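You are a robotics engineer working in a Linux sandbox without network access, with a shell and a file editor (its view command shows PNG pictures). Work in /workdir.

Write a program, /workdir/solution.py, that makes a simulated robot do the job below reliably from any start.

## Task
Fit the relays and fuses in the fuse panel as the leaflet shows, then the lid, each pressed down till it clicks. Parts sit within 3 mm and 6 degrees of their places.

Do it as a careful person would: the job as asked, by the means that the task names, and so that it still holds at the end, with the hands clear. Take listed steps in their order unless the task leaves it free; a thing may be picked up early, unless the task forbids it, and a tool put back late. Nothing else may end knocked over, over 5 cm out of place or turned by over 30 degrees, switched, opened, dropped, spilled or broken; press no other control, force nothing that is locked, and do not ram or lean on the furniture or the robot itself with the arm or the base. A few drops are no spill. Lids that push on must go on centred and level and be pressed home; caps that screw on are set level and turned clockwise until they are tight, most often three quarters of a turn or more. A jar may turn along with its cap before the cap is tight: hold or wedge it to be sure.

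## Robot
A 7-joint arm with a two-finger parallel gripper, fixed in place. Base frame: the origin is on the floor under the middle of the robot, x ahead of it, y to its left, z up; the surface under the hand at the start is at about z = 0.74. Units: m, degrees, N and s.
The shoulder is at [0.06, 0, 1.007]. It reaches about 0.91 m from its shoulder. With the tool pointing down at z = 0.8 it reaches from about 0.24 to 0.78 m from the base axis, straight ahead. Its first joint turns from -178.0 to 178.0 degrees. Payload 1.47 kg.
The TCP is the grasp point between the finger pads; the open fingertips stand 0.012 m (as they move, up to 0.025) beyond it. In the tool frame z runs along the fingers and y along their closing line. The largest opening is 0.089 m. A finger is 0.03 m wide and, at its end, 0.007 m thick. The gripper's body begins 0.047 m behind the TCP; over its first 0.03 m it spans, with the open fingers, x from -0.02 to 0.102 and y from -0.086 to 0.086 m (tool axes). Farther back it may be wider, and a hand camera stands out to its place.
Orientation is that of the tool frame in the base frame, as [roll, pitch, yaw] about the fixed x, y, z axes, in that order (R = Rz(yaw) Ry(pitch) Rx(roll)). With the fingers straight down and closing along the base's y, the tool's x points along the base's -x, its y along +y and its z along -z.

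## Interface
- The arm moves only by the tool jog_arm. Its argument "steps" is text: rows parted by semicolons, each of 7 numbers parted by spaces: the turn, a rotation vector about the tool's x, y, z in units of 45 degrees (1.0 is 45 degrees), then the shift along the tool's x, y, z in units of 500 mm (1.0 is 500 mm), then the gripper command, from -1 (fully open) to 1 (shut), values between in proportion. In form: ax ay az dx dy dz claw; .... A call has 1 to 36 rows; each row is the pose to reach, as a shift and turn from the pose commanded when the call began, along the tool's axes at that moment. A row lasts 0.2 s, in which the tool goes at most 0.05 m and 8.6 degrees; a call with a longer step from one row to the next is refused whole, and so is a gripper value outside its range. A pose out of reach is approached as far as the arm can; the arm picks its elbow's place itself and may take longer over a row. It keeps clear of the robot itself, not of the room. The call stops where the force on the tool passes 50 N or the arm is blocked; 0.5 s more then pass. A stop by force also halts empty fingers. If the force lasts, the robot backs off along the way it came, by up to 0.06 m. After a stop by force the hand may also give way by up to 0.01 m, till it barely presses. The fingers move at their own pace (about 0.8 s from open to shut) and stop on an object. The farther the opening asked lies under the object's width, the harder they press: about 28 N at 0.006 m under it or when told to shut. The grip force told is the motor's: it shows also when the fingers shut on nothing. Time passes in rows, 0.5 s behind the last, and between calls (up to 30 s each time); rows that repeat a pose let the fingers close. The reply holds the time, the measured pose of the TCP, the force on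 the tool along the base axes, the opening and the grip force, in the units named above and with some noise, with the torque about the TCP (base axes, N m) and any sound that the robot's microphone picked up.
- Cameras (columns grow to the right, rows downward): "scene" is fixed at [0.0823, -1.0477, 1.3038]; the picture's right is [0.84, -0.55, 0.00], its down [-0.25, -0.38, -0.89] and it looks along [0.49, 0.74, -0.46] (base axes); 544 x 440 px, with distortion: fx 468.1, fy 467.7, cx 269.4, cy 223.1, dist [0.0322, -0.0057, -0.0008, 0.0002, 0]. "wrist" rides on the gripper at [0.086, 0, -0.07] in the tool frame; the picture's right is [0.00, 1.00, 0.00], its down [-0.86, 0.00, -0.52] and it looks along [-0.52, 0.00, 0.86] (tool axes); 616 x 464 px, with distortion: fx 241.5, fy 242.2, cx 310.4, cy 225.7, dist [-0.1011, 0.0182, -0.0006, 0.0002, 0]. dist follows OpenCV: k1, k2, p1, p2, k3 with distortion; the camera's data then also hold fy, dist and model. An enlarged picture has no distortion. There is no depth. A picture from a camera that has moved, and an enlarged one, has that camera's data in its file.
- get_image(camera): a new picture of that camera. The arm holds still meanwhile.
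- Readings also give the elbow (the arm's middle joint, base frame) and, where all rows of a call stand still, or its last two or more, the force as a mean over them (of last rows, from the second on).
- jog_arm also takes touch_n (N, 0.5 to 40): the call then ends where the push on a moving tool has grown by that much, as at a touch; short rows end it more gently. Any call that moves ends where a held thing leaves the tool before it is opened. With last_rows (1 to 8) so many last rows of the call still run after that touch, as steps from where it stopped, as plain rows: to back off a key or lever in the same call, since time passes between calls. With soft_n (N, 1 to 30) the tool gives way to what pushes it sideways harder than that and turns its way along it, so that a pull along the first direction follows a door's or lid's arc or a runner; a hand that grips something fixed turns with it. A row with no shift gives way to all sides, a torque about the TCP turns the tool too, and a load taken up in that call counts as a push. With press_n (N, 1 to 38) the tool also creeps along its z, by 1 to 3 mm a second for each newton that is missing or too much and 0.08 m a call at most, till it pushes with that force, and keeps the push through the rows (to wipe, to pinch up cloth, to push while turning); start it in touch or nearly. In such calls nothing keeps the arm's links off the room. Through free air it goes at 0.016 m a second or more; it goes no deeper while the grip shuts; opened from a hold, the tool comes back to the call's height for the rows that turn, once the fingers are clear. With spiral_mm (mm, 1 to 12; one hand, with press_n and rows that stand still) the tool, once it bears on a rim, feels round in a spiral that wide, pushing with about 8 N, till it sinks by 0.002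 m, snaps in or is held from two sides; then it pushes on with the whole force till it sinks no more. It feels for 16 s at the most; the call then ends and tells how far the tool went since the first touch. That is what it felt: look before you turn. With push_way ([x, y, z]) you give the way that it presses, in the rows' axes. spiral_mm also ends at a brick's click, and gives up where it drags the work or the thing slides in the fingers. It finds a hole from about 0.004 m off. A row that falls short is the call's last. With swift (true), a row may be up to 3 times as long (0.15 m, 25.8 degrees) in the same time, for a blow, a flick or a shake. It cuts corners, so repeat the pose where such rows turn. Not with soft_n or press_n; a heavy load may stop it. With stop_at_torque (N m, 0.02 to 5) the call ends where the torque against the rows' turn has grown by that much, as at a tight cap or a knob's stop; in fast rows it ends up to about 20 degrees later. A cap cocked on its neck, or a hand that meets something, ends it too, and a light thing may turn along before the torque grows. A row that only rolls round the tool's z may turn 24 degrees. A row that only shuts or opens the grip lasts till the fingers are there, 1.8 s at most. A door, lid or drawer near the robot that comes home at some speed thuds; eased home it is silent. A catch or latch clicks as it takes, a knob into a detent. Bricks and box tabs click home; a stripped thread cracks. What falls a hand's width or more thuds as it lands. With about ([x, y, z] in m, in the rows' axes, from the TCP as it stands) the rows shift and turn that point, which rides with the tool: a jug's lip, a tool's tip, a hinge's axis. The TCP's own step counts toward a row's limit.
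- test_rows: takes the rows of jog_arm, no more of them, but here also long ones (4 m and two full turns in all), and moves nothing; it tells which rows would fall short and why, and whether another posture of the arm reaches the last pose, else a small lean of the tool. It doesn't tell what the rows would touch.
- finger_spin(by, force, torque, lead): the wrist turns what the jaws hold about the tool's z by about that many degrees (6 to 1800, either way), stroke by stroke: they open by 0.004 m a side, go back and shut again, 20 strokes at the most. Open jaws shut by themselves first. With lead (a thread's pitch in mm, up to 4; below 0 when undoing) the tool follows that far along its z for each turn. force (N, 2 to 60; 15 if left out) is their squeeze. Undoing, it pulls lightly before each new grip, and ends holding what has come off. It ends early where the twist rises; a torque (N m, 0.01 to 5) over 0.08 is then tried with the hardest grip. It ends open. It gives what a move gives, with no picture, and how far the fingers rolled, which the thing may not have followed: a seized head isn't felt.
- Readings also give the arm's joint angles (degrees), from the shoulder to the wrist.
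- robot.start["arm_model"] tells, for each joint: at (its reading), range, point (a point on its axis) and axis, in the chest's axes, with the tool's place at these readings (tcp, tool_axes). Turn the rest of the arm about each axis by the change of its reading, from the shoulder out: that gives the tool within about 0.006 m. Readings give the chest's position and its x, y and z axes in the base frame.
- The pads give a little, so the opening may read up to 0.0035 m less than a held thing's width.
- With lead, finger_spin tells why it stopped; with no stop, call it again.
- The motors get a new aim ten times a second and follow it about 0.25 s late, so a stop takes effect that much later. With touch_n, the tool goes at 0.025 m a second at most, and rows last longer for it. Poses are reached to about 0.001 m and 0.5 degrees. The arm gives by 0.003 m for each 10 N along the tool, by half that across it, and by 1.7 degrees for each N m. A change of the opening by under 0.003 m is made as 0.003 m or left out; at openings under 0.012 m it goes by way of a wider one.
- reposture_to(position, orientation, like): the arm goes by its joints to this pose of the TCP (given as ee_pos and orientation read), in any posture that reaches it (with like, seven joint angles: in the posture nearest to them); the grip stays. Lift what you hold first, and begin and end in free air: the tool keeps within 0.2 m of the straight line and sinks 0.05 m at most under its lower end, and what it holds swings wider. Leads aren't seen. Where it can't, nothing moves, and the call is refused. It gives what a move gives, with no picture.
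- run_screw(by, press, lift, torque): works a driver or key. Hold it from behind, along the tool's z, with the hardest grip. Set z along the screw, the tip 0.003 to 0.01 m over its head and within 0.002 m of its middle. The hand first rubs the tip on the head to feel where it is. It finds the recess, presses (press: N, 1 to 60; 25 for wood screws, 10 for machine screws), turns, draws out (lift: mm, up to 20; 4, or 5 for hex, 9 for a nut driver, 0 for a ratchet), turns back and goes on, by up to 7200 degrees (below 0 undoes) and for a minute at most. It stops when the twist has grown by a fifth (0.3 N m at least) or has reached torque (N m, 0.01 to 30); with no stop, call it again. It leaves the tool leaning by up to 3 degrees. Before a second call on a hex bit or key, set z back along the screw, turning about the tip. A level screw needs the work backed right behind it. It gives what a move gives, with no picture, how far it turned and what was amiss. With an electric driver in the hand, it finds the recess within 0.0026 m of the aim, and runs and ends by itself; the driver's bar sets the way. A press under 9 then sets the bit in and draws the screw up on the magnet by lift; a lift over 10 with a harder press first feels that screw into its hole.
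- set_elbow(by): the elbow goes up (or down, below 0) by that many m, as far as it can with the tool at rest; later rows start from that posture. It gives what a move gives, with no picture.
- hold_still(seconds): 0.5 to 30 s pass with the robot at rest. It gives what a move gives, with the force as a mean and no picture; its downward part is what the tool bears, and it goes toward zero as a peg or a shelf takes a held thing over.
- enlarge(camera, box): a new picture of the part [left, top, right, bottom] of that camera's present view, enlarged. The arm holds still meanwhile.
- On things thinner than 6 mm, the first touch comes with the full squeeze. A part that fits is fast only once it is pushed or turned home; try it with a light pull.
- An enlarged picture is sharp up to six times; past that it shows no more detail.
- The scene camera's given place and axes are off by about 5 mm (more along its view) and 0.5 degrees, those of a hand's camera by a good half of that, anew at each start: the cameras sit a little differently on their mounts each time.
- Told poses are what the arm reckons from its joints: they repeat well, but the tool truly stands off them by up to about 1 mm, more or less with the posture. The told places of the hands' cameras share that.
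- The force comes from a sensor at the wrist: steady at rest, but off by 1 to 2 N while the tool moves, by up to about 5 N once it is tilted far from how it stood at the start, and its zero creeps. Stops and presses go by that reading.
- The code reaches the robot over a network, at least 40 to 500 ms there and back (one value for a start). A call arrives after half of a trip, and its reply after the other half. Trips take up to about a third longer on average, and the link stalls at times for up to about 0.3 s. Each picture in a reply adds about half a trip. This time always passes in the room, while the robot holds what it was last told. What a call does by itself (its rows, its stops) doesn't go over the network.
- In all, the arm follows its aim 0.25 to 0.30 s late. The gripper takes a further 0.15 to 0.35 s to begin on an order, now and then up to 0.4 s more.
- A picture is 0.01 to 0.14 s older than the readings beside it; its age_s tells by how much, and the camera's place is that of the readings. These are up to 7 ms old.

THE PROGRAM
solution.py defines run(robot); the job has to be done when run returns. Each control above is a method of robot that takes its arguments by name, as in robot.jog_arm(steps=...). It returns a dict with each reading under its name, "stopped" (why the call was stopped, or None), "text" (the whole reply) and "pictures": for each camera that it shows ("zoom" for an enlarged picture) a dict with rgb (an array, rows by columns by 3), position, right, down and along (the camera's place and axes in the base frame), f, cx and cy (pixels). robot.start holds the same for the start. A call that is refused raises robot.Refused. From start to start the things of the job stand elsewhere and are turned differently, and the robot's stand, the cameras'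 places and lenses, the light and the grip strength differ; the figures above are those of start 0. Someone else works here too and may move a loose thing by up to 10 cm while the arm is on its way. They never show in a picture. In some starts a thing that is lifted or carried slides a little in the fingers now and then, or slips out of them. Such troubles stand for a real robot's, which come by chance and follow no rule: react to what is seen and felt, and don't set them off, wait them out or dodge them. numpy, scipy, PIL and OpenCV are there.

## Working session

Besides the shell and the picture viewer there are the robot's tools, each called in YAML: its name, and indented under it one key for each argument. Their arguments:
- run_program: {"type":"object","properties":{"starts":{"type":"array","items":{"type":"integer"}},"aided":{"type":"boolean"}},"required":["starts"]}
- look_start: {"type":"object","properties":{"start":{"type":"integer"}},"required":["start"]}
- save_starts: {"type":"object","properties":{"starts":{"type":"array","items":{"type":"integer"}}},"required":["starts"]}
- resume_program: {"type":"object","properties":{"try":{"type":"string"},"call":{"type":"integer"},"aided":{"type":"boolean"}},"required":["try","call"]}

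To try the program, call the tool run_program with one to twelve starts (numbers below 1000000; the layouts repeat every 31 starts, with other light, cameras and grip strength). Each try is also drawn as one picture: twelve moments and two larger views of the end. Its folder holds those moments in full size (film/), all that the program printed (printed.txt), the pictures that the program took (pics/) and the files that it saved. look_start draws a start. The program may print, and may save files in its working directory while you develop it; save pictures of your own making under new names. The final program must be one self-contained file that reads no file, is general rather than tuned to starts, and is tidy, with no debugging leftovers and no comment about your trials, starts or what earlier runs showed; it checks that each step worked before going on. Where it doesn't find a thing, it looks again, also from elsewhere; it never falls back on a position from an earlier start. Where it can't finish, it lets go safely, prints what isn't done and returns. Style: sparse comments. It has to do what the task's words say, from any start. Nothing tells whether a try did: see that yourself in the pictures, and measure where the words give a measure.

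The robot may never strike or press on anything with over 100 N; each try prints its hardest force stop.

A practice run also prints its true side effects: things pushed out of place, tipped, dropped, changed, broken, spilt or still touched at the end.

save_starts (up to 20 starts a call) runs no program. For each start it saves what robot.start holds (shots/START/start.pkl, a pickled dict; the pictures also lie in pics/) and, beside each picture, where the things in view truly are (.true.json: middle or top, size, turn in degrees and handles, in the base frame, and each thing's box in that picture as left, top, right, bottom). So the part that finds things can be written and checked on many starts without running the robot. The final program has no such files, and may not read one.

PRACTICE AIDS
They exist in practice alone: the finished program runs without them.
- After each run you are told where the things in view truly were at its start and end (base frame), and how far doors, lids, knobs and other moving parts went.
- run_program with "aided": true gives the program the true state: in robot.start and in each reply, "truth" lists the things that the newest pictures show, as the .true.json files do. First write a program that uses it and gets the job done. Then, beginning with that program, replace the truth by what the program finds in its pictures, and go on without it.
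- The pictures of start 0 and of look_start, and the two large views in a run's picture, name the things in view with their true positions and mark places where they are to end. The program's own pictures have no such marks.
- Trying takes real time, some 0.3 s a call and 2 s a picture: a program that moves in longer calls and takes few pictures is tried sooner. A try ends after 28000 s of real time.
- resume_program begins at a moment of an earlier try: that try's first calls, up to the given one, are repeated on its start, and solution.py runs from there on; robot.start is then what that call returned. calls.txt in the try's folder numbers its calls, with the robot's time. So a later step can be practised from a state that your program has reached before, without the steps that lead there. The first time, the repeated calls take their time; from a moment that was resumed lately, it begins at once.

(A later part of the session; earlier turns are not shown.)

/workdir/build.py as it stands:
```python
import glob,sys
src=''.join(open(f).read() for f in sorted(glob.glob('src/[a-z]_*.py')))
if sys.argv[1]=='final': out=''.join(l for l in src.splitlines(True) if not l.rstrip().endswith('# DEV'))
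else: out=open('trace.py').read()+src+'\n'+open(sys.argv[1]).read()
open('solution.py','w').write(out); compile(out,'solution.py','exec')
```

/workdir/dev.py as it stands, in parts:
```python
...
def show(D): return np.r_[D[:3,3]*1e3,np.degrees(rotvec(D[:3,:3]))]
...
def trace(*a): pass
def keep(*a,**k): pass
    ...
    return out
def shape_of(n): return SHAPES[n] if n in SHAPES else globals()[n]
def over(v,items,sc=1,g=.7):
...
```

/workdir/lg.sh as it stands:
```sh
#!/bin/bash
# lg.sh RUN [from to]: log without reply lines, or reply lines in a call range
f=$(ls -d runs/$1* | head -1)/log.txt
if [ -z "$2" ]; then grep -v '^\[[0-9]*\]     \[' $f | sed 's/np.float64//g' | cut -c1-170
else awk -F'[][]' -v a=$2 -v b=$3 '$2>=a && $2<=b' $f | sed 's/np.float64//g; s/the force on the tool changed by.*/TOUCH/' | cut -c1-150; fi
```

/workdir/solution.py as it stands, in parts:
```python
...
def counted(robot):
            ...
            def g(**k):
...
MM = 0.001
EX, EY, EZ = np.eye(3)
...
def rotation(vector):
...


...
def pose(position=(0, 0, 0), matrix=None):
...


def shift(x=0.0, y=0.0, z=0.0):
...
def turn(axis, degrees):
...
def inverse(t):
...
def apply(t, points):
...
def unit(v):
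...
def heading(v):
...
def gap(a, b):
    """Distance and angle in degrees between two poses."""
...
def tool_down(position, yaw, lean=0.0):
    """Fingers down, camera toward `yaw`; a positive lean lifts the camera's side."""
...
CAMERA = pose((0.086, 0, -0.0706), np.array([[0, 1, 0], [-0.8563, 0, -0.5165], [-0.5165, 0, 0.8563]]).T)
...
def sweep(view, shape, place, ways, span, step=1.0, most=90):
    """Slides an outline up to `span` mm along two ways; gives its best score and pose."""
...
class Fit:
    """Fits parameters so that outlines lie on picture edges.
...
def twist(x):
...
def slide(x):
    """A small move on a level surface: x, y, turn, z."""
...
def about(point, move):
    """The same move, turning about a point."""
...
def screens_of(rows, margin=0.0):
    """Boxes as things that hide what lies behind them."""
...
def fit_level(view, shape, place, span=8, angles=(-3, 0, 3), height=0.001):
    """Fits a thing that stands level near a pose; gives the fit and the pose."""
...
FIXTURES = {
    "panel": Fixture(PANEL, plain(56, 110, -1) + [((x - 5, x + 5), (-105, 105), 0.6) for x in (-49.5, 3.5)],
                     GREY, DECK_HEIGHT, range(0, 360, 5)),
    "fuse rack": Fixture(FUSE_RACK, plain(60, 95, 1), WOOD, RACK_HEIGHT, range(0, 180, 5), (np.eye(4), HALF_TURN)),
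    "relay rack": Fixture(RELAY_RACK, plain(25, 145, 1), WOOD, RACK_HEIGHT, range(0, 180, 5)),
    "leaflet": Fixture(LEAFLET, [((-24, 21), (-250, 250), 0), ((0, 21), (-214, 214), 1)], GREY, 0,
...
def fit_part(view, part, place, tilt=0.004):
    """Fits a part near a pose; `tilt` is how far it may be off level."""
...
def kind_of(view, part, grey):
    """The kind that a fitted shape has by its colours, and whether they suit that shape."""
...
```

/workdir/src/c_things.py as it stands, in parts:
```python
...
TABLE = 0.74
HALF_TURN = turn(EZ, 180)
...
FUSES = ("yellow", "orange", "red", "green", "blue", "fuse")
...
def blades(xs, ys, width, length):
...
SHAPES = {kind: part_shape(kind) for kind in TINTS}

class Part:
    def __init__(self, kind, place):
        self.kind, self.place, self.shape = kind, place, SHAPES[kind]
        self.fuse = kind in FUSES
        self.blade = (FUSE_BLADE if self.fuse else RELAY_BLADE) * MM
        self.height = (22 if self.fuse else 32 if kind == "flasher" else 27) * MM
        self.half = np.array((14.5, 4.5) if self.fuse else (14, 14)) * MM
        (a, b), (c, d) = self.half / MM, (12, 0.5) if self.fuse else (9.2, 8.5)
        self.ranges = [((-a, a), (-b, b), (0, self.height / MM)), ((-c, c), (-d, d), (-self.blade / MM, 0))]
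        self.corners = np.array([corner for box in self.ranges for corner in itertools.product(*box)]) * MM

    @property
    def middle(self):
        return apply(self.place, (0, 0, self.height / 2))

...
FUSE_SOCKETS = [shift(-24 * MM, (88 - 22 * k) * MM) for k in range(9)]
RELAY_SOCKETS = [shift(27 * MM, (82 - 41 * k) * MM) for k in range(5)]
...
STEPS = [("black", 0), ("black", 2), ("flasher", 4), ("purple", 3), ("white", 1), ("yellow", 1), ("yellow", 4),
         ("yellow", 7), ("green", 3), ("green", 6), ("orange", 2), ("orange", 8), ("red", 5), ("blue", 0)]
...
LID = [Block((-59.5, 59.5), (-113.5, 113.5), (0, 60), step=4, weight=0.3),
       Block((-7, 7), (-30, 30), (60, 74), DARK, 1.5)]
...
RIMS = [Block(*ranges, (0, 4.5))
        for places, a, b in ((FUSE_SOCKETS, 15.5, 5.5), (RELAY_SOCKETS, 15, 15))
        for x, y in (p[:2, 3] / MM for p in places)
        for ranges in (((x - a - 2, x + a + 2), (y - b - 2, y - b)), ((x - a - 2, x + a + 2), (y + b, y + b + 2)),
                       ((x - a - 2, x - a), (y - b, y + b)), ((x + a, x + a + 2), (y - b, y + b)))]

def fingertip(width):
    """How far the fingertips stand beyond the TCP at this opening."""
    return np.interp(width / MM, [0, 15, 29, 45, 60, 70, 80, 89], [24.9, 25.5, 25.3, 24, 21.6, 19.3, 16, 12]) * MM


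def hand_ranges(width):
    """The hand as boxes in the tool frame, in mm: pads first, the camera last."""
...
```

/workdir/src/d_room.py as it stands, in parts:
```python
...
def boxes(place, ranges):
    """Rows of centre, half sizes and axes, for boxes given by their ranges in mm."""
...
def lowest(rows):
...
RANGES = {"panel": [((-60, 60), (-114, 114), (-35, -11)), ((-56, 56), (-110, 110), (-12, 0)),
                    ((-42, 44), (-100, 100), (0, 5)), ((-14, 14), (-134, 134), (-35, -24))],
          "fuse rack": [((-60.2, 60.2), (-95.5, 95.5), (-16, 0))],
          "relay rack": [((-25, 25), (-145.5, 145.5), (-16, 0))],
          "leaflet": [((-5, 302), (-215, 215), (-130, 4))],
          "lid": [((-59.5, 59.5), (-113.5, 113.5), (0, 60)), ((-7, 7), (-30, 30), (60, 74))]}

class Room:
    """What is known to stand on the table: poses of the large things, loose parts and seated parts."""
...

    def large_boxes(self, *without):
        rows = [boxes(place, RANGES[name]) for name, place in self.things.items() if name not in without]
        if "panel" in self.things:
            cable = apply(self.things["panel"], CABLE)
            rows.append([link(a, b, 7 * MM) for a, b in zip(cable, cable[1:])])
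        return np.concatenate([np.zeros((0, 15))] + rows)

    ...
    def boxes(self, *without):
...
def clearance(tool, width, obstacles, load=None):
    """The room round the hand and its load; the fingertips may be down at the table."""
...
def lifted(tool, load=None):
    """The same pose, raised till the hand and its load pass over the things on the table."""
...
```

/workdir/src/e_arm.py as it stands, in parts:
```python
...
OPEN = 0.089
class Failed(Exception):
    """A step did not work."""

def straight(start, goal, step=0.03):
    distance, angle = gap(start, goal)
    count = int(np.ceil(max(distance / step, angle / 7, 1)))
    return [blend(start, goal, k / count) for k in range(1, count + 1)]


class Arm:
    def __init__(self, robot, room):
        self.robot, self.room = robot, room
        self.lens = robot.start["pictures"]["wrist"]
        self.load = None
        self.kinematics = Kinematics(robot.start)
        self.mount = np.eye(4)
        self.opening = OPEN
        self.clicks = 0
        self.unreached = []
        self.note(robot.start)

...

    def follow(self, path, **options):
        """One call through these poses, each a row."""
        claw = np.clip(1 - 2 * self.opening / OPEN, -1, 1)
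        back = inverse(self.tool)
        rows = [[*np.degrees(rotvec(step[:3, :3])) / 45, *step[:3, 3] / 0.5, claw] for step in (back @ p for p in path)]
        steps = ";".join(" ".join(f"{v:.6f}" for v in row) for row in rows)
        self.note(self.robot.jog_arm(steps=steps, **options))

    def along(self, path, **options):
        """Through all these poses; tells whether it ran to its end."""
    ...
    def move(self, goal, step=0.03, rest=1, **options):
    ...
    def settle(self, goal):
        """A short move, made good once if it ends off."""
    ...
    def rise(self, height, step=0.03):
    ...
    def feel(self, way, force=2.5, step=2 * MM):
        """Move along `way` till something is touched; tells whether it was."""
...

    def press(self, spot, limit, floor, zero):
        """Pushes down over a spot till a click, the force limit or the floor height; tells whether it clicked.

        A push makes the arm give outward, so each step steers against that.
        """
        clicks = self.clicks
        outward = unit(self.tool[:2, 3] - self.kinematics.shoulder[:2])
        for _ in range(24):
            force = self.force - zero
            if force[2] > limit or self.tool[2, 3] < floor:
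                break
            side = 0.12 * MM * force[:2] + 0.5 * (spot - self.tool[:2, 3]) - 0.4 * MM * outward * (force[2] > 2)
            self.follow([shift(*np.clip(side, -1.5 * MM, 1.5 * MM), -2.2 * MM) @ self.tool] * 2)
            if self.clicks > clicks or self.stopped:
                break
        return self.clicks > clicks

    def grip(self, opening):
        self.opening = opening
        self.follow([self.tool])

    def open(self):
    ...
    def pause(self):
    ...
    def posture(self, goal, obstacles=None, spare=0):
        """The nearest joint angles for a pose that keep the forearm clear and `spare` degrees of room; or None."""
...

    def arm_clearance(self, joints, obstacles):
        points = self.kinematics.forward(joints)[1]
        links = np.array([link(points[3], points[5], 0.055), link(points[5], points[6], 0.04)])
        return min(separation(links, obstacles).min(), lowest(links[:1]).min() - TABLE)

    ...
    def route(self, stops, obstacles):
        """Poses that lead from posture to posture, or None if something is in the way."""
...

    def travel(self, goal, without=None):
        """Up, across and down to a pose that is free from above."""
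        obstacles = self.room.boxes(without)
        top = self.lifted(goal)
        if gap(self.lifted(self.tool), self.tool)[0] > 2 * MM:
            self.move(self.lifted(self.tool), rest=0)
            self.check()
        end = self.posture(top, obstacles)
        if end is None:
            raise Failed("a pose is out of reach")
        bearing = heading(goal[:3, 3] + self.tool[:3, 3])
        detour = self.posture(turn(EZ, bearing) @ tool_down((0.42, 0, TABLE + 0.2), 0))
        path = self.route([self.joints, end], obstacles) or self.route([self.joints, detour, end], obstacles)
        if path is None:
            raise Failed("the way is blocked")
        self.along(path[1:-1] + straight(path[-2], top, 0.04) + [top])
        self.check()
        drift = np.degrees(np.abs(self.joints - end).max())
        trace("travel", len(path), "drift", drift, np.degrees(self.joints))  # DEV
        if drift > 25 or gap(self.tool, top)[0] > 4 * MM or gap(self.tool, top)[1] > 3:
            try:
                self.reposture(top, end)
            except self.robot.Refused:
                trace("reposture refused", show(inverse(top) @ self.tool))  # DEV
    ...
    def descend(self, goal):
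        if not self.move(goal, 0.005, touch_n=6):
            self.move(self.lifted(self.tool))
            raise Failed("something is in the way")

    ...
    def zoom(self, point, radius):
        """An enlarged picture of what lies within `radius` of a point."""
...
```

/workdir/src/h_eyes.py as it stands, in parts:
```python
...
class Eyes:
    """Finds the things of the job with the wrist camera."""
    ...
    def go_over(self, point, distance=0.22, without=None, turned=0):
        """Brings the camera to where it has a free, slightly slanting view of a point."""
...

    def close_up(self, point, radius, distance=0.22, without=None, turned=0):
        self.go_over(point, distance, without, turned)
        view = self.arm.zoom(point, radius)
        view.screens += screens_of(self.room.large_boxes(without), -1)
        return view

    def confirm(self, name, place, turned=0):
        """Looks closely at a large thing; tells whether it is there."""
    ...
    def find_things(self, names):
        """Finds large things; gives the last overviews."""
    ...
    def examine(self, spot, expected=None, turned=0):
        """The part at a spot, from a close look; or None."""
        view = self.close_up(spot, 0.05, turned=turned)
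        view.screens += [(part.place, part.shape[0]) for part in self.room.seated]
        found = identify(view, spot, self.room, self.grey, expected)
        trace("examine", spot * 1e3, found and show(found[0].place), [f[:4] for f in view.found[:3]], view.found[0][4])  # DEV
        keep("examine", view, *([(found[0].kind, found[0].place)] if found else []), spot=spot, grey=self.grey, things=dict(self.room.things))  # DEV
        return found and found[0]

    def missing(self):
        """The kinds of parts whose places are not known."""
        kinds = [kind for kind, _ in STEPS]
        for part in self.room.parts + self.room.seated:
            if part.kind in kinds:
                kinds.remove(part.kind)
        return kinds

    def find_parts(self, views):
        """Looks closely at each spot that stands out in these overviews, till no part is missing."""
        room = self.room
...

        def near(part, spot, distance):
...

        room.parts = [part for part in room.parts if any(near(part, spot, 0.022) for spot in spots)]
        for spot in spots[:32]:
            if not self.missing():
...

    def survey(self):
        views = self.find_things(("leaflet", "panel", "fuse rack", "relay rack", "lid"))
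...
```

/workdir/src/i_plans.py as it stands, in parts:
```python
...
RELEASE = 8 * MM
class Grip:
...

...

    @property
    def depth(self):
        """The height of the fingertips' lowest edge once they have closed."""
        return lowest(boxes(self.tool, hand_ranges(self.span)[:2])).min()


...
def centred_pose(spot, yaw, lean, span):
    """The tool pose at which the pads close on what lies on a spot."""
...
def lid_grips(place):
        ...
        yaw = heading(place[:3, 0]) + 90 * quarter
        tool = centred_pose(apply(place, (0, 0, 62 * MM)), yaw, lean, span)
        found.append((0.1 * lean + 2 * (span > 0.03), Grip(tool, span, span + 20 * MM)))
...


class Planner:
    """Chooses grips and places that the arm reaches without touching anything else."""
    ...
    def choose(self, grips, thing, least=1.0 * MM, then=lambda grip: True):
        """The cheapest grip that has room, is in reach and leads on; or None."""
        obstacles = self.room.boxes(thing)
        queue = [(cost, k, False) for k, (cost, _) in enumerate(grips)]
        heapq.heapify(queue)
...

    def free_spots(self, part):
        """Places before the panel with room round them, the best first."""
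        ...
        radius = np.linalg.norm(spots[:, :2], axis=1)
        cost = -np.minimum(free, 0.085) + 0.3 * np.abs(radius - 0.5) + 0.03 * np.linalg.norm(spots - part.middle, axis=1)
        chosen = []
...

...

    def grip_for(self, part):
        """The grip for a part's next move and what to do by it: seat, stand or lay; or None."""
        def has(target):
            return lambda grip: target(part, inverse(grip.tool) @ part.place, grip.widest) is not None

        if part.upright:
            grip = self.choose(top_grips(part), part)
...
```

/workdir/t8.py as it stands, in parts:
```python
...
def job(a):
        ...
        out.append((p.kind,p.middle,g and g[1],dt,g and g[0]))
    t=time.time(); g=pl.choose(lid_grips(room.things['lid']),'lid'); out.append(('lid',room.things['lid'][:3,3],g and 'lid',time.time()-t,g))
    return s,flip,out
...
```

```bash
cd /workdir && cat > src/j_hands.py <<'E'


# ---------------------------------------------------------------- handling

PINCH = 8 * MM
HOVER = 3 * MM
NUDGES = np.array([(0, 0), (0, 0), (0, 0.9), (0, -0.9), (1.4, 0), (-1.4, 0), (0, 1.8), (0, -1.8),
                   (1.4, 0.9), (-1.4, -0.9), (1.4, -0.9), (-1.4, 0.9)]) * MM


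def clamped(thing, held):
    """A thing's pose in the tool frame once the pads have squared and centred it."""
    axis = held[:3, np.abs(held[1, :3]).argmax()]
    pivot = apply(held, thing.pivot)
    square = np.cross(axis * np.sign(axis[1]), EY)
    square = unit(square) * np.arcsin(np.linalg.norm(square))
    return shift(y=-pivot[1]) @ about(pivot, pose(matrix=rotation(square))) @ held


class Hands:
    """The steps that take a thing, turn it, set it in and press it home."""

    def __init__(self, arm, room, eyes, planner):
        self.arm, self.room, self.eyes, self.planner = arm, room, eyes, planner
        self.thing = self.held = None

    def hold(self, thing, held):
        self.thing, self.held = thing, held
        self.arm.load = thing and (held, thing.ranges)

    def check_hold(self):
        if not self.arm.gripping:
            raise Failed(f"the {self.thing.name} has slipped out")

    def take(self, thing, grip):
        """Looks once more from just above the thing, grips it and lifts it a little."""
        arm = self.arm
        arm.opening = grip.opening
        arm.travel(arm.lifted(shift(z=40 * MM) @ grip.tool))
        before = thing.place
        self.eyes.recheck(thing)
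        tool = thing.place @ inverse(before) @ grip.tool
        if grip.depth > thing.floor + MM:
            arm.descend(tool)
            arm.settle(tool)
        else:
            arm.descend(shift(z=4 * MM) @ tool)
            arm.settle(shift(z=4 * MM) @ tool)
            growth = (fingertip(grip.span) - fingertip(grip.opening)) * -tool[2, 2]
            arm.feel((0, 0, -8 * MM - growth))
            trace("floor", (arm.tool[2, 3] - tool[2, 3] + growth) * 1e3)  # DEV
            arm.rise(growth + 0.5 * MM)
        arm.grip(grip.span - PINCH)
        trace("took", thing.name, arm.width * 1e3, arm.squeeze, show(inverse(tool) @ arm.tool))  # DEV
        if not (arm.gripping and grip.span - 3.5 * MM < arm.width < grip.widest + 2 * MM):
            self.let_go(grip.opening)
            raise Failed(f"the {thing.name} was not gripped")
        held = inverse(arm.tool) @ thing.place
        self.hold(thing, clamped(thing, held) if arm.width < grip.span + 2 * MM else held)
        self.room.remove(thing)
        arm.rise(18 * MM, 4 * MM)
        self.check_hold()

    def let_go(self, opening):
        self.arm.grip(min(opening, OPEN))
        self.hold(None, None)
        self.arm.move(self.arm.lifted(shift(z=20 * MM) @ self.arm.tool), 0.015, rest=0)

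    def release(self):
        thing = self.thing
        thing.place = self.arm.tool @ self.held
        self.let_go(self.arm.width + RELEASE)
        self.room.add(thing)

    def inspect(self):
        """A picture of the held thing, from which its pose in the fingers is found anew."""
        arm, thing = self.arm, self.thing
        self.check_hold()
        view = self.eyes.zoom(apply(arm.tool @ self.held, (0, 0, 5 * MM)), thing.radius)
        tool = view.told @ inverse(CAMERA)
        pivot = apply(self.held, thing.pivot)
        spread = (0.001, 0.001, 0.001, 0.01, 0.06, 0.04 if thing.kind == "flasher" else 0.01)

        def refine(held):
            fit = Fit(lambda x: [(view, thing.shape, tool @ about(pivot, twist(x)) @ held)], spread,
                      reaches=(1.5, 1.0, 0.6, 0.4, 0.4))
            return fit, about(pivot, twist(fit.x)) @ held

        guesses = sorted((sweep(view, thing.shape, tool @ about(pivot, turn(EY, angle)) @ self.held,
                                (tool[:3, 0], tool[:3, 2]), 7, 0.7) for angle in range(-18, 19, 3)), key=lambda g: -g[0])
        fits = [refine(self.held)] + [refine(inverse(tool) @ place) for _, place in guesses[:3]]
        fit, held = max(fits, key=lambda f: f[0].evidence + 4 * (f is fits[0]))
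        trace("inspect", [(round(f.support, 2), round(f.evidence)) for f, _ in fits], show(inverse(self.held) @ held))  # DEV
        keep("inhand", view, (thing.kind, tool @ held), prior=tool @ self.held)  # DEV
        if fit.support > 0.5:
            self.hold(thing, held)
        view.screens += [(tool @ self.held, solid) for solid in thing.shape]
        return view

    def carry(self, find_place):
        """Carries the held thing over the first place that the arm gets to; gives that place."""
        for _ in range(4):
            place = find_place(self.thing, self.held, self.arm.width)
            if place is None:
                break
            try:
                self.arm.travel(self.arm.lifted(place @ inverse(self.held)))
                return place
            except Failed:
                self.check_hold()
        raise Failed(f"there is no place for the {self.thing.name}")

    def aim(self, place, offset, fixture=None):
        """Brings the held thing to an offset from a place, looking at both; gives the place as it is seen."""
        arm = self.arm
        for _ in range(4):
            view = self.inspect()
            seen = self.eyes.drift(view, fixture) @ place if fixture else place
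            goal = seen @ shift(*offset) @ inverse(self.held)
            distance, angle = gap(arm.tool, goal)
            trace("aim", show(inverse(seen) @ arm.tool @ self.held))  # DEV
            if clearance(goal, arm.width, self.room.boxes()) <= 0:
                raise Failed(f"the {self.thing.name} sits askew in the fingers")
            if distance > 6 * MM:
                arm.descend(goal)
            else:
                arm.settle(goal)
            if distance < 3 * MM and angle < 2:
                break
        return seen

    def height_over(self, place):
        return (inverse(place) @ self.arm.tool @ self.held)[2, 3]

    def enter(self, place, fixture, rest, sunk, nudges=NUDGES):
        """Lowers the held thing from the height at which it can rest on top till it has sunk below `sunk`.

        Gives the place as it was seen and the force that the tool reads when it is free.
        """
        arm = self.arm
        for nudge in nudges:
            seen = self.aim(place, (*nudge, rest + HOVER), fixture)
            arm.pause()
            zero = arm.force
            arm.feel((0, 0, self.thing.seat - rest - HOVER - 2 * MM))
            trace("touch", nudge * 1e3, show(inverse(seen) @ arm.tool @ self.held))  # DEV
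            self.check_hold()
            if self.height_over(seen) > sunk:
                arm.press(8, zero)
                trace("tried", show(inverse(seen) @ arm.tool @ self.held), arm.force - zero)  # DEV
            if self.height_over(seen) < sunk:
                return seen, zero
            arm.ease(HOVER)
        raise Misfit(f"the {self.thing.name} does not go in")

    def press_on(self, place, height):
        """Presses with the shut fingers on the top of a thing that stands at a place; gives the top's height."""
        arm = self.arm
        tools = [tool_down(apply(place, (0, 0, height + fingertip(0) + 12 * MM)), heading(place[:3, 1]) + half)
                 for half in (0, 180)]
        tools.sort(key=lambda tool: gap(tool, arm.tool)[1])
        arm.opening = 0
        arm.travel(next((tool for tool in tools if self.planner.reaches(tool, self.room.boxes())), tools[0]))
        arm.pause()
        zero = arm.force
        if arm.feel((0, 0, -16 * MM)):
            arm.press(41, zero)
        top = arm.tool[2, 3] - fingertip(0) - place[2, 3]
        trace("pressed on", (top - height) * 1e3, arm.force - zero)  # DEV
        arm.ease(10 * MM)
        arm.move(arm.lifted(arm.tool), 0.015, rest=0)
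        return top

    def lay(self):
        """Lays the held part where it can be stood up."""
        arm, part = self.arm, self.thing
        place = self.carry(self.planner.berth)
        arm.descend(shift(z=14 * MM) @ place @ inverse(self.held))
        arm.feel((0, 0, -20 * MM))
        self.check_hold()
        self.release()
        self.eyes.review(part)

    def stand(self):
        """Stands the held part up: a fuse in a slot of its rack, a relay on its blades."""
        arm, part = self.arm, self.thing
        place = self.carry(self.planner.stand)
        if part.fuse:
            place, _ = self.enter(place, "fuse rack", part.blade, part.blade - 4 * MM)
            arm.ease()
        else:
            self.aim(place, (0, 0, HOVER))
            arm.feel((0, 0, -HOVER - 4 * MM))
            trace("stood", show(inverse(place) @ arm.tool @ self.held))  # DEV
            self.check_hold()
            place = shift(*(arm.tool @ self.held - place)[:2, 3]) @ place
        self.release()
        part.place = place

    def seat(self, socket):
        """Sets the held thing into its socket and presses it till it clicks."""
        arm, thing = self.arm, self.thing
        place = self.carry(lambda *load: self.planner.socket(socket, *load))
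        clicks = arm.clicks
        if thing.kind == "lid":
            place, zero = self.enter(place, None, 0, -8 * MM, 2 * NUDGES)
        else:
            place, zero = self.enter(place, "panel", thing.blade, thing.blade - 2.5 * MM)
        if arm.clicks == clicks:
            arm.press(thing.push, zero, arm.tool[2, 3] - self.height_over(place) + thing.seat - 1.5 * MM)
        height = self.height_over(place) - thing.seat
        trace("seat", thing.name, arm.clicks - clicks, show(inverse(place) @ arm.tool @ self.held), arm.force - zero)  # DEV
        arm.ease()
        self.release()
        place = place @ shift(z=thing.seat)
        if arm.clicks == clicks or abs(height) > 2 * MM:
            height = self.press_on(place, thing.height) - thing.height
        if arm.clicks == clicks or abs(height) > 2 * MM:
            raise Failed(f"the {thing.name} did not click")
        thing.place = place

    def put_down(self):
        """Sets whatever is held down on a free spot."""
        arm, thing = self.arm, self.thing
        for _ in range(6):
            if not arm.gripping:
                break
            try:
                place = self.carry(self.planner.anywhere)
                arm.descend(shift(z=20 * MM) @ place @ inverse(self.held))
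                arm.feel((0, 0, -40 * MM))
                return self.release()
            except Failed:
                continue
        if arm.gripping:
            arm.feel((0, 0, TABLE - arm.tool[2, 3]), step=5 * MM)
        self.release()
E
cat > src/z_job.py <<'E'


# --------------------------------------------------------------------- job

ACTIONS = ("seat", "stand", "lay")


class Job:
    def __init__(self, robot):
        self.room = Room()
        self.arm = Arm(robot, self.room)
        self.eyes = Eyes(self.arm, self.room)
        self.planner = Planner(self.arm, self.room)
        self.hands = Hands(self.arm, self.room, self.eyes, self.planner)
        self.todo = STEPS + [("lid", 0)]
        self.thing = None

    def plan(self, kind):
        """The next move toward seating a thing of this kind: the thing, the grip and the action."""
        if kind == "lid":
            lid = Lid(self.room.things["lid"])
            things = [lid]
        else:
            things = [part for part in self.room.parts if part.kind == kind]
        if not things:
            raise Failed(f"no {name_of(kind)} is to be seen")
        plans = [(thing, *plan) for thing in things for plan in [self.planner.grip_for(thing)] if plan]
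        if not plans:
            raise Failed(f"the {name_of(kind)} cannot be gripped")
        return min(plans, key=lambda plan: ACTIONS.index(plan[2]))

    def advance(self, kind, index):
        """Makes one move; tells whether the thing is seated by it."""
        self.thing = None
        self.thing, grip, action = self.plan(kind)
        trace("PLAN", kind, action, show(self.thing.place), "grip", show(grip.tool), grip.span, grip.opening)  # DEV
        self.hands.take(self.thing, grip)
        if action == "seat":
            self.hands.seat(self.thing.sockets[index])
            self.room.remove(self.thing)
            self.room.seated.append(self.thing)
        elif action == "stand":
            self.hands.stand()
        else:
            self.hands.lay()
        return action == "seat"

    def recover(self, trouble, thorough):
        """Frees the hand and finds out where things are now."""
        arm, thing = self.arm, self.thing
        arm.ease()
        if self.hands.thing:
            self.hands.put_down()
            if isinstance(trouble, Misfit) and thing.upright and thing.sockets is RELAY_SOCKETS:
                thing.place = thing.place @ turn(EZ, 90)
        if thing is None or not self.eyes.review(thing) or thorough:
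            self.eyes.search()

    def fit(self, kind, index):
        self.arm.unreached.clear()
        troubles = []
        for _ in range(16):
            try:
                if self.advance(kind, index):
                    return
            except Failed as trouble:
                trace("TROUBLE", trouble)  # DEV
                print("trouble:", kind, trouble)  # DEV
                troubles.append(trouble)
                if len(troubles) == 8:
                    break
                self.recover(trouble, len(troubles) % 2 == 0)
        raise troubles[-1] if troubles else Failed(f"the {name_of(kind)} does not come upright")

    def work(self):
        self.eyes.survey()
        while self.todo:
            self.fit(*self.todo[0])
            self.todo.pop(0)

    def withdraw(self):
        if self.hands.thing:
            self.hands.put_down()
        self.arm.move(shift(z=0.08) @ self.arm.lifted(self.arm.tool))


def run(robot):
    robot = counted(robot)  # DEV
    job = Job(robot)
    try:
        job.work()
    except (Failed, robot.Refused) as trouble:
        print(f"Stopped: {trouble}. Not fitted: {', '.join(name_of(kind) for kind, _ in job.todo)}.")
    job.withdraw()
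    trace("END", job.todo)  # DEV
E
python3 - <<'E'
def sub(f,a,b):
    s=open(f).read(); assert s.count(a)==1,(f,a,s.count(a)); open(f,'w').write(s.replace(a,b))
f='src/c_things.py'
sub(f,'''class Part:
    def __init__(self, kind, place):
        self.kind, self.place, self.shape = kind, place, SHAPES[kind]
        self.fuse = kind in FUSES
''','''def name_of(kind):
    return kind if kind == "lid" else kind + (" fuse" if kind in FUSES else " relay")


class Part:
    """`floor` is the height of what the fingertips feel for beside it, `seat` its height over its socket when it
    is home, and `push` the most that it is pressed while it is held."""

    floor, seat, push, radius = TABLE, 0.0, 27, 0.05

    def __init__(self, kind, place):
        self.kind, self.name, self.place, self.shape = kind, name_of(kind), place, SHAPES[kind]
        self.fuse = kind in FUSES
        self.sockets = FUSE_SOCKETS if self.fuse else RELAY_SOCKETS
''')
sub(f,'''        (a, b), (c, d) = self.half''','''        self.pivot = self.height / 2 * EZ
        (a, b), (c, d) = self.half''')
sub(f,'return apply(self.place, (0, 0, self.height / 2))','return apply(self.place, self.pivot)')
sub(f,'''def fingertip(width):''','''class Lid:
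    kind = name = "lid"
    shape, sockets = LID, [np.eye(4)]
    ranges = [((-59.5, 59.5), (-113.5, 113.5), (0, 60)), ((-7, 7), (-30, 30), (60, 74))]
    height, pivot = 74 * MM, 67 * MM * EZ
    floor, seat, push, radius = TABLE + 60 * MM, -15 * MM, 9, 0.14

    def __init__(self, place):
        self.place = place


def fingertip(width):''')
f='src/d_room.py'
sub(f,'''"lid": [((-59.5, 59.5), (-113.5, 113.5), (0, 60)), ((-7, 7), (-30, 30), (60, 74))]}''','''"lid": Lid.ranges}''')
sub(f,'''    def large_boxes(self''','''    def add(self, thing):
        if thing.kind == "lid":
            self.things["lid"] = thing.place
        else:
            self.parts.append(thing)

    def remove(self, thing):
        self.things.pop(thing.kind, None)
        self.parts = [part for part in self.parts if part is not thing]

    def large_boxes(self''')
f='src/e_arm.py'
sub(f,'''def straight(''','''class Misfit(Failed):
    """A thing did not go in."""


def straight(''')
sub(f,'''        self.clicks = 0
''','''        self.clicks = 0
        self.slack = np.zeros(3)
''')
sub(f,'''    def follow(self, path''','''    @property
    def gripping(self):
        return self.squeeze > 4 and self.width > self.opening + 0.5 * MM

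    def follow(self, path''')
s=open(f).read(); a=s.index('    def press(self'); b=s.index('    def grip(self')
s=s[:a]+'''    def press(self, limit, zero, floor=TABLE):
        """Pushes down till a click, the force limit or the floor height; `zero` is the force read when free.

        A push makes the arm give outward, so each step steers against that.
        """
        clicks, spot = self.clicks, self.tool[:2, 3]
        outward = unit(spot - self.kinematics.shoulder[:2])
        for _ in range(26):
            force, before = self.force - zero, self.tool[:3, 3]
            if force[2] > limit or before[2] < floor or self.clicks > clicks:
                break
            side = 0.12 * MM * force[:2] + 0.5 * (spot - before[:2]) - 0.4 * MM * outward * (force[2] > 2)
            step = np.r_[np.clip(side, -1.5 * MM, 1.5 * MM), -2.2 * MM]
            self.follow([shift(*step) @ self.tool] * 2)
            self.slack = (self.slack + before + step - self.tool[:3, 3]) * (not self.stopped)
            if self.stopped:
                break

    def ease(self, height=0):
        """Takes the push off, and rises by so much more."""
        slack, self.slack = self.slack, np.zeros(3)
        if slack.any() or height:
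            free = shift(*-slack) @ self.tool
            self.along(straight(self.tool, free, 0.01) + straight(free, shift(z=height) @ free, 0.01))

'''+s[b:]
open(f,'w').write(s)
sub(f,'''        if not self.move(goal, 0.005, touch_n=6):
''','''        if not self.move(goal, 0.005, touch_n=6):
            self.unreached.append(self.lifted(goal))
''')
sub(f,'''    def travel(self, goal, without=None):
        """Up, across and down to a pose that is free from above."""
        obstacles = self.room.boxes(without)''','''    def travel(self, goal):
        """Up, across and down to a pose that is free from above."""
        obstacles = self.room.boxes()''')
sub(f,'''        if path is None:
            raise Failed("the way is blocked")''','''        if path is None:
            self.unreached.append(top)
            raise Failed("the way is blocked")''')
sub(f,'''        path = self.route([self.joints, end], obstacles) or self.route([self.joints, detour, end], obstacles)
''','''        path = self.route([self.joints, end], obstacles)
        if path is None and detour is not None:
            path = self.route([self.joints, detour, end], obstacles)
''')
f='src/h_eyes.py'
sub(f,'''    def close_up(self, point, radius, distance=0.22, without=None, turned=0):
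        self.go_over(point, distance, without, turned)
        view = self.arm.zoom(point, radius)
        view.screens += screens_of(self.room.large_boxes(without), -1)
        return view
''','''    def zoom(self, point, radius, without=None):
        """An enlarged picture, with what is known to hide things in it."""
        view = self.arm.zoom(point, radius)
        view.screens += screens_of(self.room.large_boxes(without, "panel"), -1)
        view.screens += [(part.place, part.shape[0]) for part in self.room.seated]
        if "panel" in self.room.things and without != "panel":
            view.screens += screens_of(boxes(self.room.things["panel"], RANGES["panel"][:2]), -1)
        return view

    def close_up(self, point, radius, distance=0.22, without=None, turned=0):
        self.go_over(point, distance, without, turned)
        return self.zoom(point, radius, without)

    def drift(self, view, name):
        """The move that brings the panel or the fuse rack to where this view shows it."""
        place = self.room.things[name]
        if name == "panel":
            view.screens += [(place, rim) for rim in RIMS]
        fit = Fit(lambda x: [(view, FIXTURES[name].shape, place @ slide(x))], (0.002, 0.002, 0.005, 0.0005))
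        trace("drift", show(slide(fit.x)), fit.support, fit.seen)  # DEV
        keep("drift", view, (name.upper().replace(" ", "_"), place @ slide(fit.x)))  # DEV
        return place @ slide(fit.x) @ inverse(place) if fit.support > 0.5 and fit.seen > 25 else np.eye(4)

    def recheck(self, thing):
        """Makes sure from here that a thing is still in its place, and refines that place."""
        view = self.zoom(apply(thing.place, thing.pivot), 0.8 * thing.radius, thing.kind)
        if thing.kind == "lid":
            fit, place = fit_level(view, LID, thing.place, 5, height=0.0003)
        else:
            fit, place = fit_part(view, thing, sweep(view, thing.shape, thing.place, (EX, EY), 5, 0.7)[1])
        distance, angle = gap(place, thing.place)
        trace("recheck", thing.name, fit.support, fit.evidence, show(inverse(thing.place) @ place), thing.kind == "lid" or (kind_of(view, Part(thing.kind, place), self.grey), np.round(view.features, 2)))  # DEV
        keep("recheck", view, (thing.kind, place))  # DEV
        if fit.support < 0.55 or distance > 5 * MM or angle > 8:
            raise Failed(f"the {thing.name} is not where it was")
        thing.place = place
''')
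sub(f,'''        view.screens += [(part.place, part.shape[0]) for part in self.room.seated]
        found = identify''','''        found = identify''')
sub(f,'''    def missing(self):''','''    def review(self, thing):
        """Looks closely where a thing should be and notes what is there; tells whether it was found."""
        room = self.room
        room.remove(thing)
        for turned in (0, 90):
            try:
                if thing.kind == "lid":
                    if self.confirm("lid", shift(z=TABLE - thing.place[2, 3]) @ thing.place, turned):
                        return True
                    continue
                part = self.examine(thing.middle, thing, turned)
            except Failed:
                continue
            if part and all(np.linalg.norm(part.middle - other.middle) > 0.012 for other in room.parts):
                if part.upright and thing.upright and not part.fuse:
                    rolls = [part.place, part.place @ turn(EZ, 90)]
                    part.place = max(rolls, key=lambda place: abs(place[:3, 0] @ thing.place[:3, 0]))
                room.parts.append(part)
                return part.kind == thing.kind
        return False

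    def missing(self):''')
sub(f,'''        room.parts = [part for part in room.parts if any(near(part, spot, 0.022) for spot in spots)]
''','''        for part in [part for part in room.parts if not any(near(part, spot, 0.022) for spot in spots)]:
            self.review(part)
''')
sub(f,'''    def survey(self):''','''    def search(self):
        self.find_parts(self.find_things(("lid",)))

    def survey(self):''')
f='src/i_plans.py'
sub(f,'centred_pose(apply(place, (0, 0, 62 * MM))','centred_pose(apply(place, (0, 0, 60 * MM))')
sub(f,'''        obstacles = self.room.boxes(thing)
        queue''','''        obstacles = self.room.boxes(thing, thing.kind)
        queue''')
sub(f,'''    def grip_for(self, part):
        """The grip for a part's next move and what to do by it: seat, stand or lay; or None."""
        def has(target):
            return lambda grip: target(part, inverse(grip.tool) @ part.place, grip.widest) is not None

''','''    def socket(self, socket, thing, held, width):
        """The way round in which a held thing goes into a socket of the panel, or None."""
        obstacles = self.room.boxes(thing.kind)
        options = []
        for place in (self.room.things["panel"] @ socket @ half for half in (np.eye(4), HALF_TURN)):
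            tool = place @ shift(z=thing.seat) @ inverse(held)
            if clearance(tool, width + RELEASE, obstacles) > 0 and self.reaches(tool, obstacles, (held, thing.ranges)):
                before = apply(tool, (0.03, 0, 0))[:2]
                hidden = any(np.linalg.norm(part.place[:2, 3] - before) < 0.015 for part in self.room.seated)
                options.append((self.arm.strain(lifted(tool, (held, thing.ranges))) + 3 * hidden, place))
        return min(options, key=lambda option: option[0])[1] if options else None

    def anywhere(self, thing, held, width):
        """A free place for a thing however it is held, or None."""
        obstacles = self.room.boxes()
        poise = self.arm.tool @ held if thing.kind == "lid" else tool_down((0, 0, 0), 0) @ held
        for spot, swing in itertools.product(self.free_spots(thing), range(0, 360, 45)):
            place = shift(*spot[:2]) @ turn(EZ, swing) @ shift(*-poise[:3, 3]) @ poise
            body = np.r_[boxes(place @ inverse(held), hand_ranges(width)), boxes(place, thing.ranges)]
            place = shift(z=TABLE - lowest(body).min()) @ place
            tool, load = place @ inverse(held), (held, thing.ranges)
            if clearance(tool, width + RELEASE, obstacles, load) > 8 * MM and self.reaches(tool, obstacles, load):
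                return place
        return None

    def grip_for(self, part):
        """The grip for a thing's next move and what to do by it: seat, stand or lay; or None."""
        def has(target):
            return lambda grip: target(part, inverse(grip.tool) @ part.place, grip.widest) is not None

        if part.kind == "lid":
            grip = self.choose(lid_grips(part.place), part, then=has(lambda *load: self.socket(np.eye(4), *load)))
            return grip and (grip, "seat")
''')
sub(f,'''np.linalg.norm(spots - part.middle, axis=1)''','''np.linalg.norm(spots - part.place[:3, 3], axis=1)''')
f='src/e_arm.py'
sub(f,'''    def arm_clearance(self''','''    def strain(self, goal):
        """How far the joints have to turn to reach a pose, and how near to their ends they come."""
        joints = self.posture(goal)
        return np.abs(joints - self.joints).max() + 0.1 * max(25 - self.kinematics.room(joints), 0)

    def arm_clearance(self''')
s=open('build.py').read()
s=s.replace("+src+'\\n'+open(sys.argv[1]).read()","+src+('' if sys.argv[1]=='dev' else '\\n'+open(sys.argv[1]).read())")
open('build.py','w').write(s)
s=open('dev.py').read()
s=s.replace("def shape_of(n): return SHAPES[n]","def shape_of(n): return LID if n=='lid' else SHAPES[n]")
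open('dev.py','w').write(s)
E
python3 build.py dev && python3 t8.py 0 24 2>&1 | tail -5; python3 -m pyflakes solution.py 2>&1 | head
```

```text
    for s,flip,out in P_.imap(job,[(s,f) for s in S for f in (0,1)]):
                      ~~~~~~~^^^^^^^^^^^^^^^^^^^^^^^^^^^^^^^^^^^^^^^
    raise value
AttributeError: 'str' object has no attribute 'kind'
python3.13: No module named pyflakes
```

```bash
cd /workdir && python3 - <<'E'
def sub(f,a,b):
    s=open(f).read(); assert s.count(a)==1,(f,a,s.count(a)); open(f,'w').write(s.replace(a,b))
sub('t8.py',"g=pl.choose(lid_grips(room.things['lid']),'lid');","g=pl.grip_for(Lid(room.things['lid']));")
sub('src/h_eyes.py',"part = self.examine(thing.middle, thing, turned)","part = self.examine(np.minimum(thing.middle, (1, 1, TABLE + 0.05)), thing, turned)")
E
cat > ed.py <<'E'
def sub(f,a,b):
    f='src/'+f if not f.startswith(('src','.')) else f
    s=open(f).read(); assert s.count(a)==1,(f,a,s.count(a)); open(f,'w').write(s.replace(a,b))
def between(f,a,b,new):
    f='src/'+f; s=open(f).read(); i=s.index(a); j=s.index(b,i) if b else len(s); open(f,'w').write(s[:i]+new+s[j:])
E
python3 build.py dev && python3 t8.py 0 24 2>&1 | tail -5
```

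```text
0 0 .....L..L....LL t2.7 max0.9 []
0 1 ..L.LL.......LL t2.8 max0.9 []
24 0 .L..L.L.L...L.L t2.6 max0.9 []
24 1 ....L.LL.L.L.LL t4.0 max0.9 []
```

run_program:
  starts: [0]

```text
start 0: the program ran to its end; ended at 3296 s after 1983 calls; force stops 0; side effects: none; picture: runs/016_start0/film.png
truly, at the start (base frame, m): blue sixty amp fuse middle [0.715, -0.103, 0.744], turned -80.0 degrees; yellow twenty amp fuse middle [0.501, -0.2, 0.744], turned -100.0 degrees; orange forty amp fuse middle [0.739, 0.018, 0.744], turned -123.0 degrees; green thirty amp fuse middle [0.7, 0.084, 0.744], turned -114.0 degrees; yellow twenty amp fuse middle [0.469, 0.1, 0.744], turned 17.0 degrees; red fifty amp fuse middle [0.734, 0.307, 0.744], turned 115.0 degrees; green thirty amp fuse middle [0.391, 0.213, 0.744], turned -75.0 degrees; yellow twenty amp fuse middle [0.422, -0.079, 0.744], turned -36.0 degrees; orange forty amp fuse middle [0.73, -0.039, 0.744], turned -11.0 degrees; black relay middle [0.441, -0.176, 0.754], turned -94.0 degrees; white relay middle [0.424, -0.305, 0.754], turned -81.0 degrees; black relay middle [0.412, -0.567, 0.754], turned -133.0 degrees; purple relay middle [0.366, -0.405, 0.754], turned -31.0 degrees; flasher relay middle [0.564, -0.617, 0.754], turned -115.0 degrees; panel lid middle [0.708, -0.523, 0.777], turned -114.0 degrees
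truly, at the end (base frame, m): blue sixty amp fuse middle [0.715, -0.103, 0.744], turned -80.0 degrees; yellow twenty amp fuse middle [0.398, 0.327, 0.744], turned -179.0 degrees; orange forty amp fuse middle [0.739, 0.018, 0.744], turned -123.0 degrees; green thirty amp fuse middle [0.7, 0.084, 0.744], turned -114.0 degrees; yellow twenty amp fuse middle [0.469, 0.1, 0.744], turned 17.0 degrees; red fifty amp fuse middle [0.734, 0.307, 0.744], turned 115.0 degrees; green thirty amp fuse middle [0.391, 0.213, 0.744], turned -75.0 degrees; yellow twenty amp fuse middle [0.58, -0.045, 0.782], turned -90.0 degrees; orange forty amp fuse middle [0.73, -0.039, 0.744], turned -11.0 degrees; black relay middle [0.632, -0.1, 0.783], turned -90.0 degrees; white relay middle [0.632, -0.059, 0.783], turned -90.0 degrees; black relay middle [0.632, -0.018, 0.783], turned -90.0 degrees; purple relay middle [0.632, -0.141, 0.783], turned -90.0 degrees; flasher relay middle [0.632, -0.182, 0.785], turned -90.0 degrees; panel lid middle [0.708, -0.523, 0.777], turned -114.0 degrees
trouble: yellow the yellow fuse did not click
trouble: yellow the yellow fuse does not go in
trouble: yellow the yellow fuse does not go in
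trouble: yellow the yellow fuse does not go in
trouble: yellow the yellow fuse does not go in
trouble: yellow the yellow fuse does not go in
trouble: yellow the yellow fuse does not go in
trouble: yellow the yellow fuse does not go in
Stopped: the yellow fuse does not go in. Not fitted: yellow fuse, yellow fuse, yellow fuse, green fuse, green fuse, orange fuse, orange fuse, red fuse, blue fuse, lid.
```

```bash
cd /workdir && ./lg.sh 016 | grep -v 'travel\|examine\|cal \|confirm' | head -48 | cut -c1-160; echo ...; ./lg.sh 016 | grep -n 'PLAN\|seat \|TROUBLE\|pressed' | cut -c1-150 | head -32
```

```text
[27] calibrate rms 0.21
[27] mount [ 2.11  3.11 -0.67 -0.1   0.12 -0.27] panel [ 603.41 -101.36  775.13    0.      0.     -0.46]
[68] PLAN black stand [ 413.69 -561.4   754.09   85.59  -34.21  -33.79] grip [ 401.94 -573.8   769.16  -62.59  145.49   12.74] 0.028 0.042
[70] recheck black relay 0.974 61.7 [ 0.91  0.32 -1.55  0.07 -0.34 -0.11] (('black', np.True_), array([236.16,   0.05,   0.45,   1.06], dtype=float32))
[73] floor 0.407
[75] took black relay 27.9 27.5 [-0.08 -0.09 -0.43  0.01  0.27 -0.02]
[81] inspect [((0.96), 47), ((0.96), 47), ((0.92), 44), ((0.96), 47)] [ 0.11  0.98 -1.15  0.6   0.08  0.1 ]
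[81] aim [ 0.24  0.96 91.54  0.37  0.23  0.01]
[83] inspect [((0.9), 43), ((0.89), 42), ((0.89), 42), ((0.89), 42)] [ 0.03 -0.07 -0.2   0.02 -0.08 -0.09]
[83] aim [0.32 0.23 2.34 0.39 0.07 0.01]
[85] stood [-0.15  0.14 -1.26 -0.01 -0.15 -0.03]
[87] PLAN black seat [ 377.05  325.43  751.     -0.     -0.   -154.18] grip [377.05 325.43 784.31 152.5  -95.63  -0.  ] 0.028 0.04
[90] recheck black relay 0.895 42.3 [ 1.46 -2.39 -0.24  0.01 -0.03  0.06] (('black', np.True_), array([180.36,   0.01,   0.31,   1.  ], dtype=float32))
[93] took black relay 27.9 27.3 [-0.08  0.08 -0.23  0.13 -0.11  0.08]
[97] inspect [((0.92), 50), ((0.94), 53), ((0.92), 50), ((0.9), 48)] [-0.12  0.08 -0.08 -0.38  0.01 -0.08]
[97] drift [-0.78  0.24  0.52  0.    0.   -0.07] 0.996 213
[97] aim [-2.45 -0.43 68.23 -0.38  0.21  0.25]
[99] inspect [((0.86), 44), ((0.92), 51), ((0.91), 51), ((0.86), 44)] [-0.04  0.36 -0.26  3.28  0.15 -0.1 ]
[99] drift [-0.17  0.39  0.55  0.    0.   -0.06] 0.985 213
[99] aim [ 0.98  0.45 13.34  3.31  0.05 -0.35]
[101] inspect [((0.92), 51), ((0.92), 51), ((0.91), 50), ((0.92), 51)] [-0.04  0.24  0.28 -0.02  0.05 -0.12]
[101] drift [-0.37  0.19  0.46  0.    0.   -0.04] 0.987 214
[101] aim [-0.36  0.79 14.43  0.09  0.2  -0.1 ]
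[105] touch [0. 0.] [-0.25  0.55  9.83  0.19  0.2   0.4 ]
[108] tried [-0.41  0.55  9.83  0.19  0.3   0.4 ] [-2.44  0.66  9.68]
[110] inspect [((0.93), 51), ((0.92), 51), ((0.85), 44), ((0.91), 50)] [-0.   -0.31 -0.3  -0.1   0.04  0.04]
[110] drift [-0.38  0.46  0.68  0.    0.   -0.05] 0.987 207
[110] aim [-0.45  0.6  12.41  0.09  0.24  0.45]
[113] touch [0. 0.] [ 0.19 -0.67  6.61 -0.21 -0.16 -0.03]
[124] seat black relay 1 [-0.82 -0.76 -1.49 -0.02  1.04 -0.09] [-0.16  0.09 20.27]
[127] PLAN black stand [ 437.42 -185.33  754.15    5.06  124.87  124.71] grip [ 438.83 -168.31  769.16  119.71  110.15  -24.35] 0.028 0.042
[130] recheck black relay 0.918 55.6 [-0.68  0.13 -1.72  0.09  0.3   0.01] (('black', np.True_), array([222.13,   0.1 ,   0.67,   0.98], dtype=float32))
[133] floor 0.315
[135] took black relay 27.9 27 [-0.08  0.21 -0.33  0.01 -0.21 -0.42]
[139] inspect [((0.94), 46), ((0.94), 46), ((0.82), 35), ((0.94), 46)] [ 0.18  0.67 -1.67  0.87 -0.03 -0.05]
[139] aim [ 1.82  0.35 88.72  1.23 -0.27  0.19]
[141] inspect [((0.9), 43), ((0.89), 41), ((0.87), 40), ((0.89), 42)] [ 0.01 -0.03 -0.17  0.09 -0.02 -0.09]
[141] aim [-0.4  -0.03  3.32 -0.07 -0.05 -0.26]
[143] stood [-0.21  0.06 -1.38 -0.07 -0.09  0.23]
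[145] PLAN black seat [ 377.07  325.53  751.     -0.     -0.   -154.18] grip [377.07 325.53 784.31 152.5  -95.63  -0.  ] 0.028 0.04
[148] recheck black relay 0.902 43 [ 1.53 -2.21 -0.23  0.   -0.03 -0.06] (('black', np.True_), array([181.02,   0.01,   0.31,   0.99], dtype=float32))
[151] took black relay 27.9 27.5 [ 0.12  0.11 -0.31  0.23 -0.3   0.26]
[155] inspect [((0.86), 44), ((0.86), 46), ((0.86), 44), ((0.85), 45)] [-0.09 -0.18 -0.27 -0.37 -0.1  -0.07]
[155] drift [-0.08  0.27  0.47  0.    0.   -0.  ] 0.989 389
[155] aim [-0.12  0.57 70.31 -0.07  0.   -0.21]
[157] inspect [((0.84), 43), ((0.9), 49), ((0.76), 35), ((0.9), 49)] [-0.03  0.32 -0.23  3.23  0.08 -0.05]
[157] drift [0.11 0.15 0.59 0.   0.   0.  ] 0.983 297
[157] aim [-0.46  0.   12.96  3.06  0.08 -0.26]
...
52:[68] PLAN black stand [ 413.69 -561.4   754.09   85.59  -34.21  -33.79] grip [ 401.94 -573.8   769.16  -62.59  145.49   12.74] 0.028 0.042
63:[87] PLAN black seat [ 377.05  325.43  751.     -0.     -0.   -154.18] grip [377.05 325.43 784.31 152.5  -95.63  -0.  ] 0.028 0.04
83:[124] seat black relay 1 [-0.82 -0.76 -1.49 -0.02  1.04 -0.09] [-0.16  0.09 20.27]
84:[127] PLAN black stand [ 437.42 -185.33  754.15    5.06  124.87  124.71] grip [ 438.83 -168.31  769.16  119.71  110.15  -24.35] 0.028 0.042
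95:[145] PLAN black seat [ 377.07  325.53  751.     -0.     -0.   -154.18] grip [377.07 325.53 784.31 152.5  -95.63  -0.  ] 0.028 0.04
110:[173] seat black relay 1 [-0.78 -0.63 -1.15  0.3   0.84 -0.08] [-2.02  1.71 22.01]
111:[176] PLAN flasher lay [ 563.97 -609.48  754.08   88.62  -18.83  -18.8 ] grip [ 559.01 -618.77  768.43  164.49  -34.94   44.07] 0.043 0.057
119:[198] PLAN flasher stand [373.72 313.88 753.9    5.35 124.93 124.22] grip [375.24 330.89 769.16 120.07 109.81 -24.43] 0.028 0.042
134:[220] PLAN flasher seat [ 377.09  325.27  751.     -0.     -0.   -154.18] grip [377.09 325.27 784.34 152.5  -95.63  -0.  ] 0.026 0.038
150:[249] seat flasher relay 1 [-1.38  0.7   0.35  0.74  1.3   0.02] [ 0.36 -0.24 21.75]
151:[252] PLAN purple stand [ 369.52 -409.57  753.93   51.25  -91.72  -91.74] grip [ 354.96 -400.64  769.16   42.8   151.71   -8.71] 0.028 0.042
162:[273] PLAN purple seat [ 321.31 -374.45  751.      0.      0.    115.65] grip [ 321.31 -374.45  784.31   39.95 -175.51   -0.  ] 0.028 0.04
179:[308] seat purple relay 1 [-1.31 -0.53 -1.42  0.51  0.99  0.12] [-1.41  1.31 24.85]
180:[311] PLAN white stand [ 422.52 -313.84  754.19    9.16 -123.12 -122.91] grip [ 420.04 -296.94  769.16  105.4   122.    -21.44] 0.028 0.042
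191:[330] PLAN white seat [ 396.75 -299.41  751.      0.      0.    127.94] grip [ 396.75 -299.41  784.31   58.51 -170.23   -0.  ] 0.028 0.04
203:[356] seat white relay 1 [-0.97 -0.32 -0.32  0.09  0.6   0.18] [-1.19  0.06 19.65]
204:[359] PLAN yellow stand [423.83 -82.96 744.66  47.68 -95.43 -95.47] grip [406.98 -70.3  769.15  49.98 149.75 -10.17] 0.029 0.043
217:[379] PLAN yellow seat [550.34 204.46 757.33   0.     0.   179.55] grip [ 550.34  204.46  790.63  126.78 -127.78   -0.  ] 0.029 0.041
229:[405] seat yellow fuse 0 [-0.61  0.99  9.59  0.01  0.88 -0.17] [-2.79 -0.24 28.69]
231:[412] pressed on -4.07 [ 0.02  0.01 -0.06]
232:[414] TROUBLE the yellow fuse did not click
269:[468] PLAN yellow stand [ 496.87 -206.14  745.02   10.95  122.05  121.97] grip [ 496.65 -184.69  769.15  125.25  104.81  -25.48] 0.029 0.043
282:[488] PLAN yellow seat [550.16 204.44 757.22   0.     0.   179.53] grip [ 550.16  204.44  790.52  126.76 -127.8    -0.  ] 0.029 0.041
386:[625] TROUBLE the yellow fuse does not go in
425:[694] PLAN yellow stand [392.79 325.52 744.85  69.25  69.49  69.37] grip [413.87 325.59 769.15 176.35   0.29 -35.88] 0.029 0.043
439:[721] PLAN yellow seat [550.22 204.43 757.21   0.     0.   179.52] grip [ 550.22  204.43  790.51  126.74 -127.81   -0.  ] 0.029 0.041
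531:[850] TROUBLE the yellow fuse does not go in
572:[926] PLAN yellow stand [392.66 325.15 744.92  69.16  69.6   69.5 ] grip [413.74 325.28 769.15 176.32   0.54 -35.87] 0.029 0.043
585:[945] PLAN yellow seat [550.22 204.45 757.29   0.     0.   179.53] grip [ 550.22  204.45  790.59  126.76 -127.8    -0.  ] 0.029 0.041
689:[1086] TROUBLE the yellow fuse does not go in
727:[1146] PLAN yellow stand [363.65 325.46 744.74  69.1  -69.63 -69.6 ] grip [342.57 325.63 769.15   0.61 157.    -0.12] 0.029 0.043
740:[1167] PLAN yellow seat [550.08 204.6  757.26   0.     0.   179.53] grip [ 550.08  204.6   790.56  126.76 -127.8    -0.  ] 0.029 0.041
```

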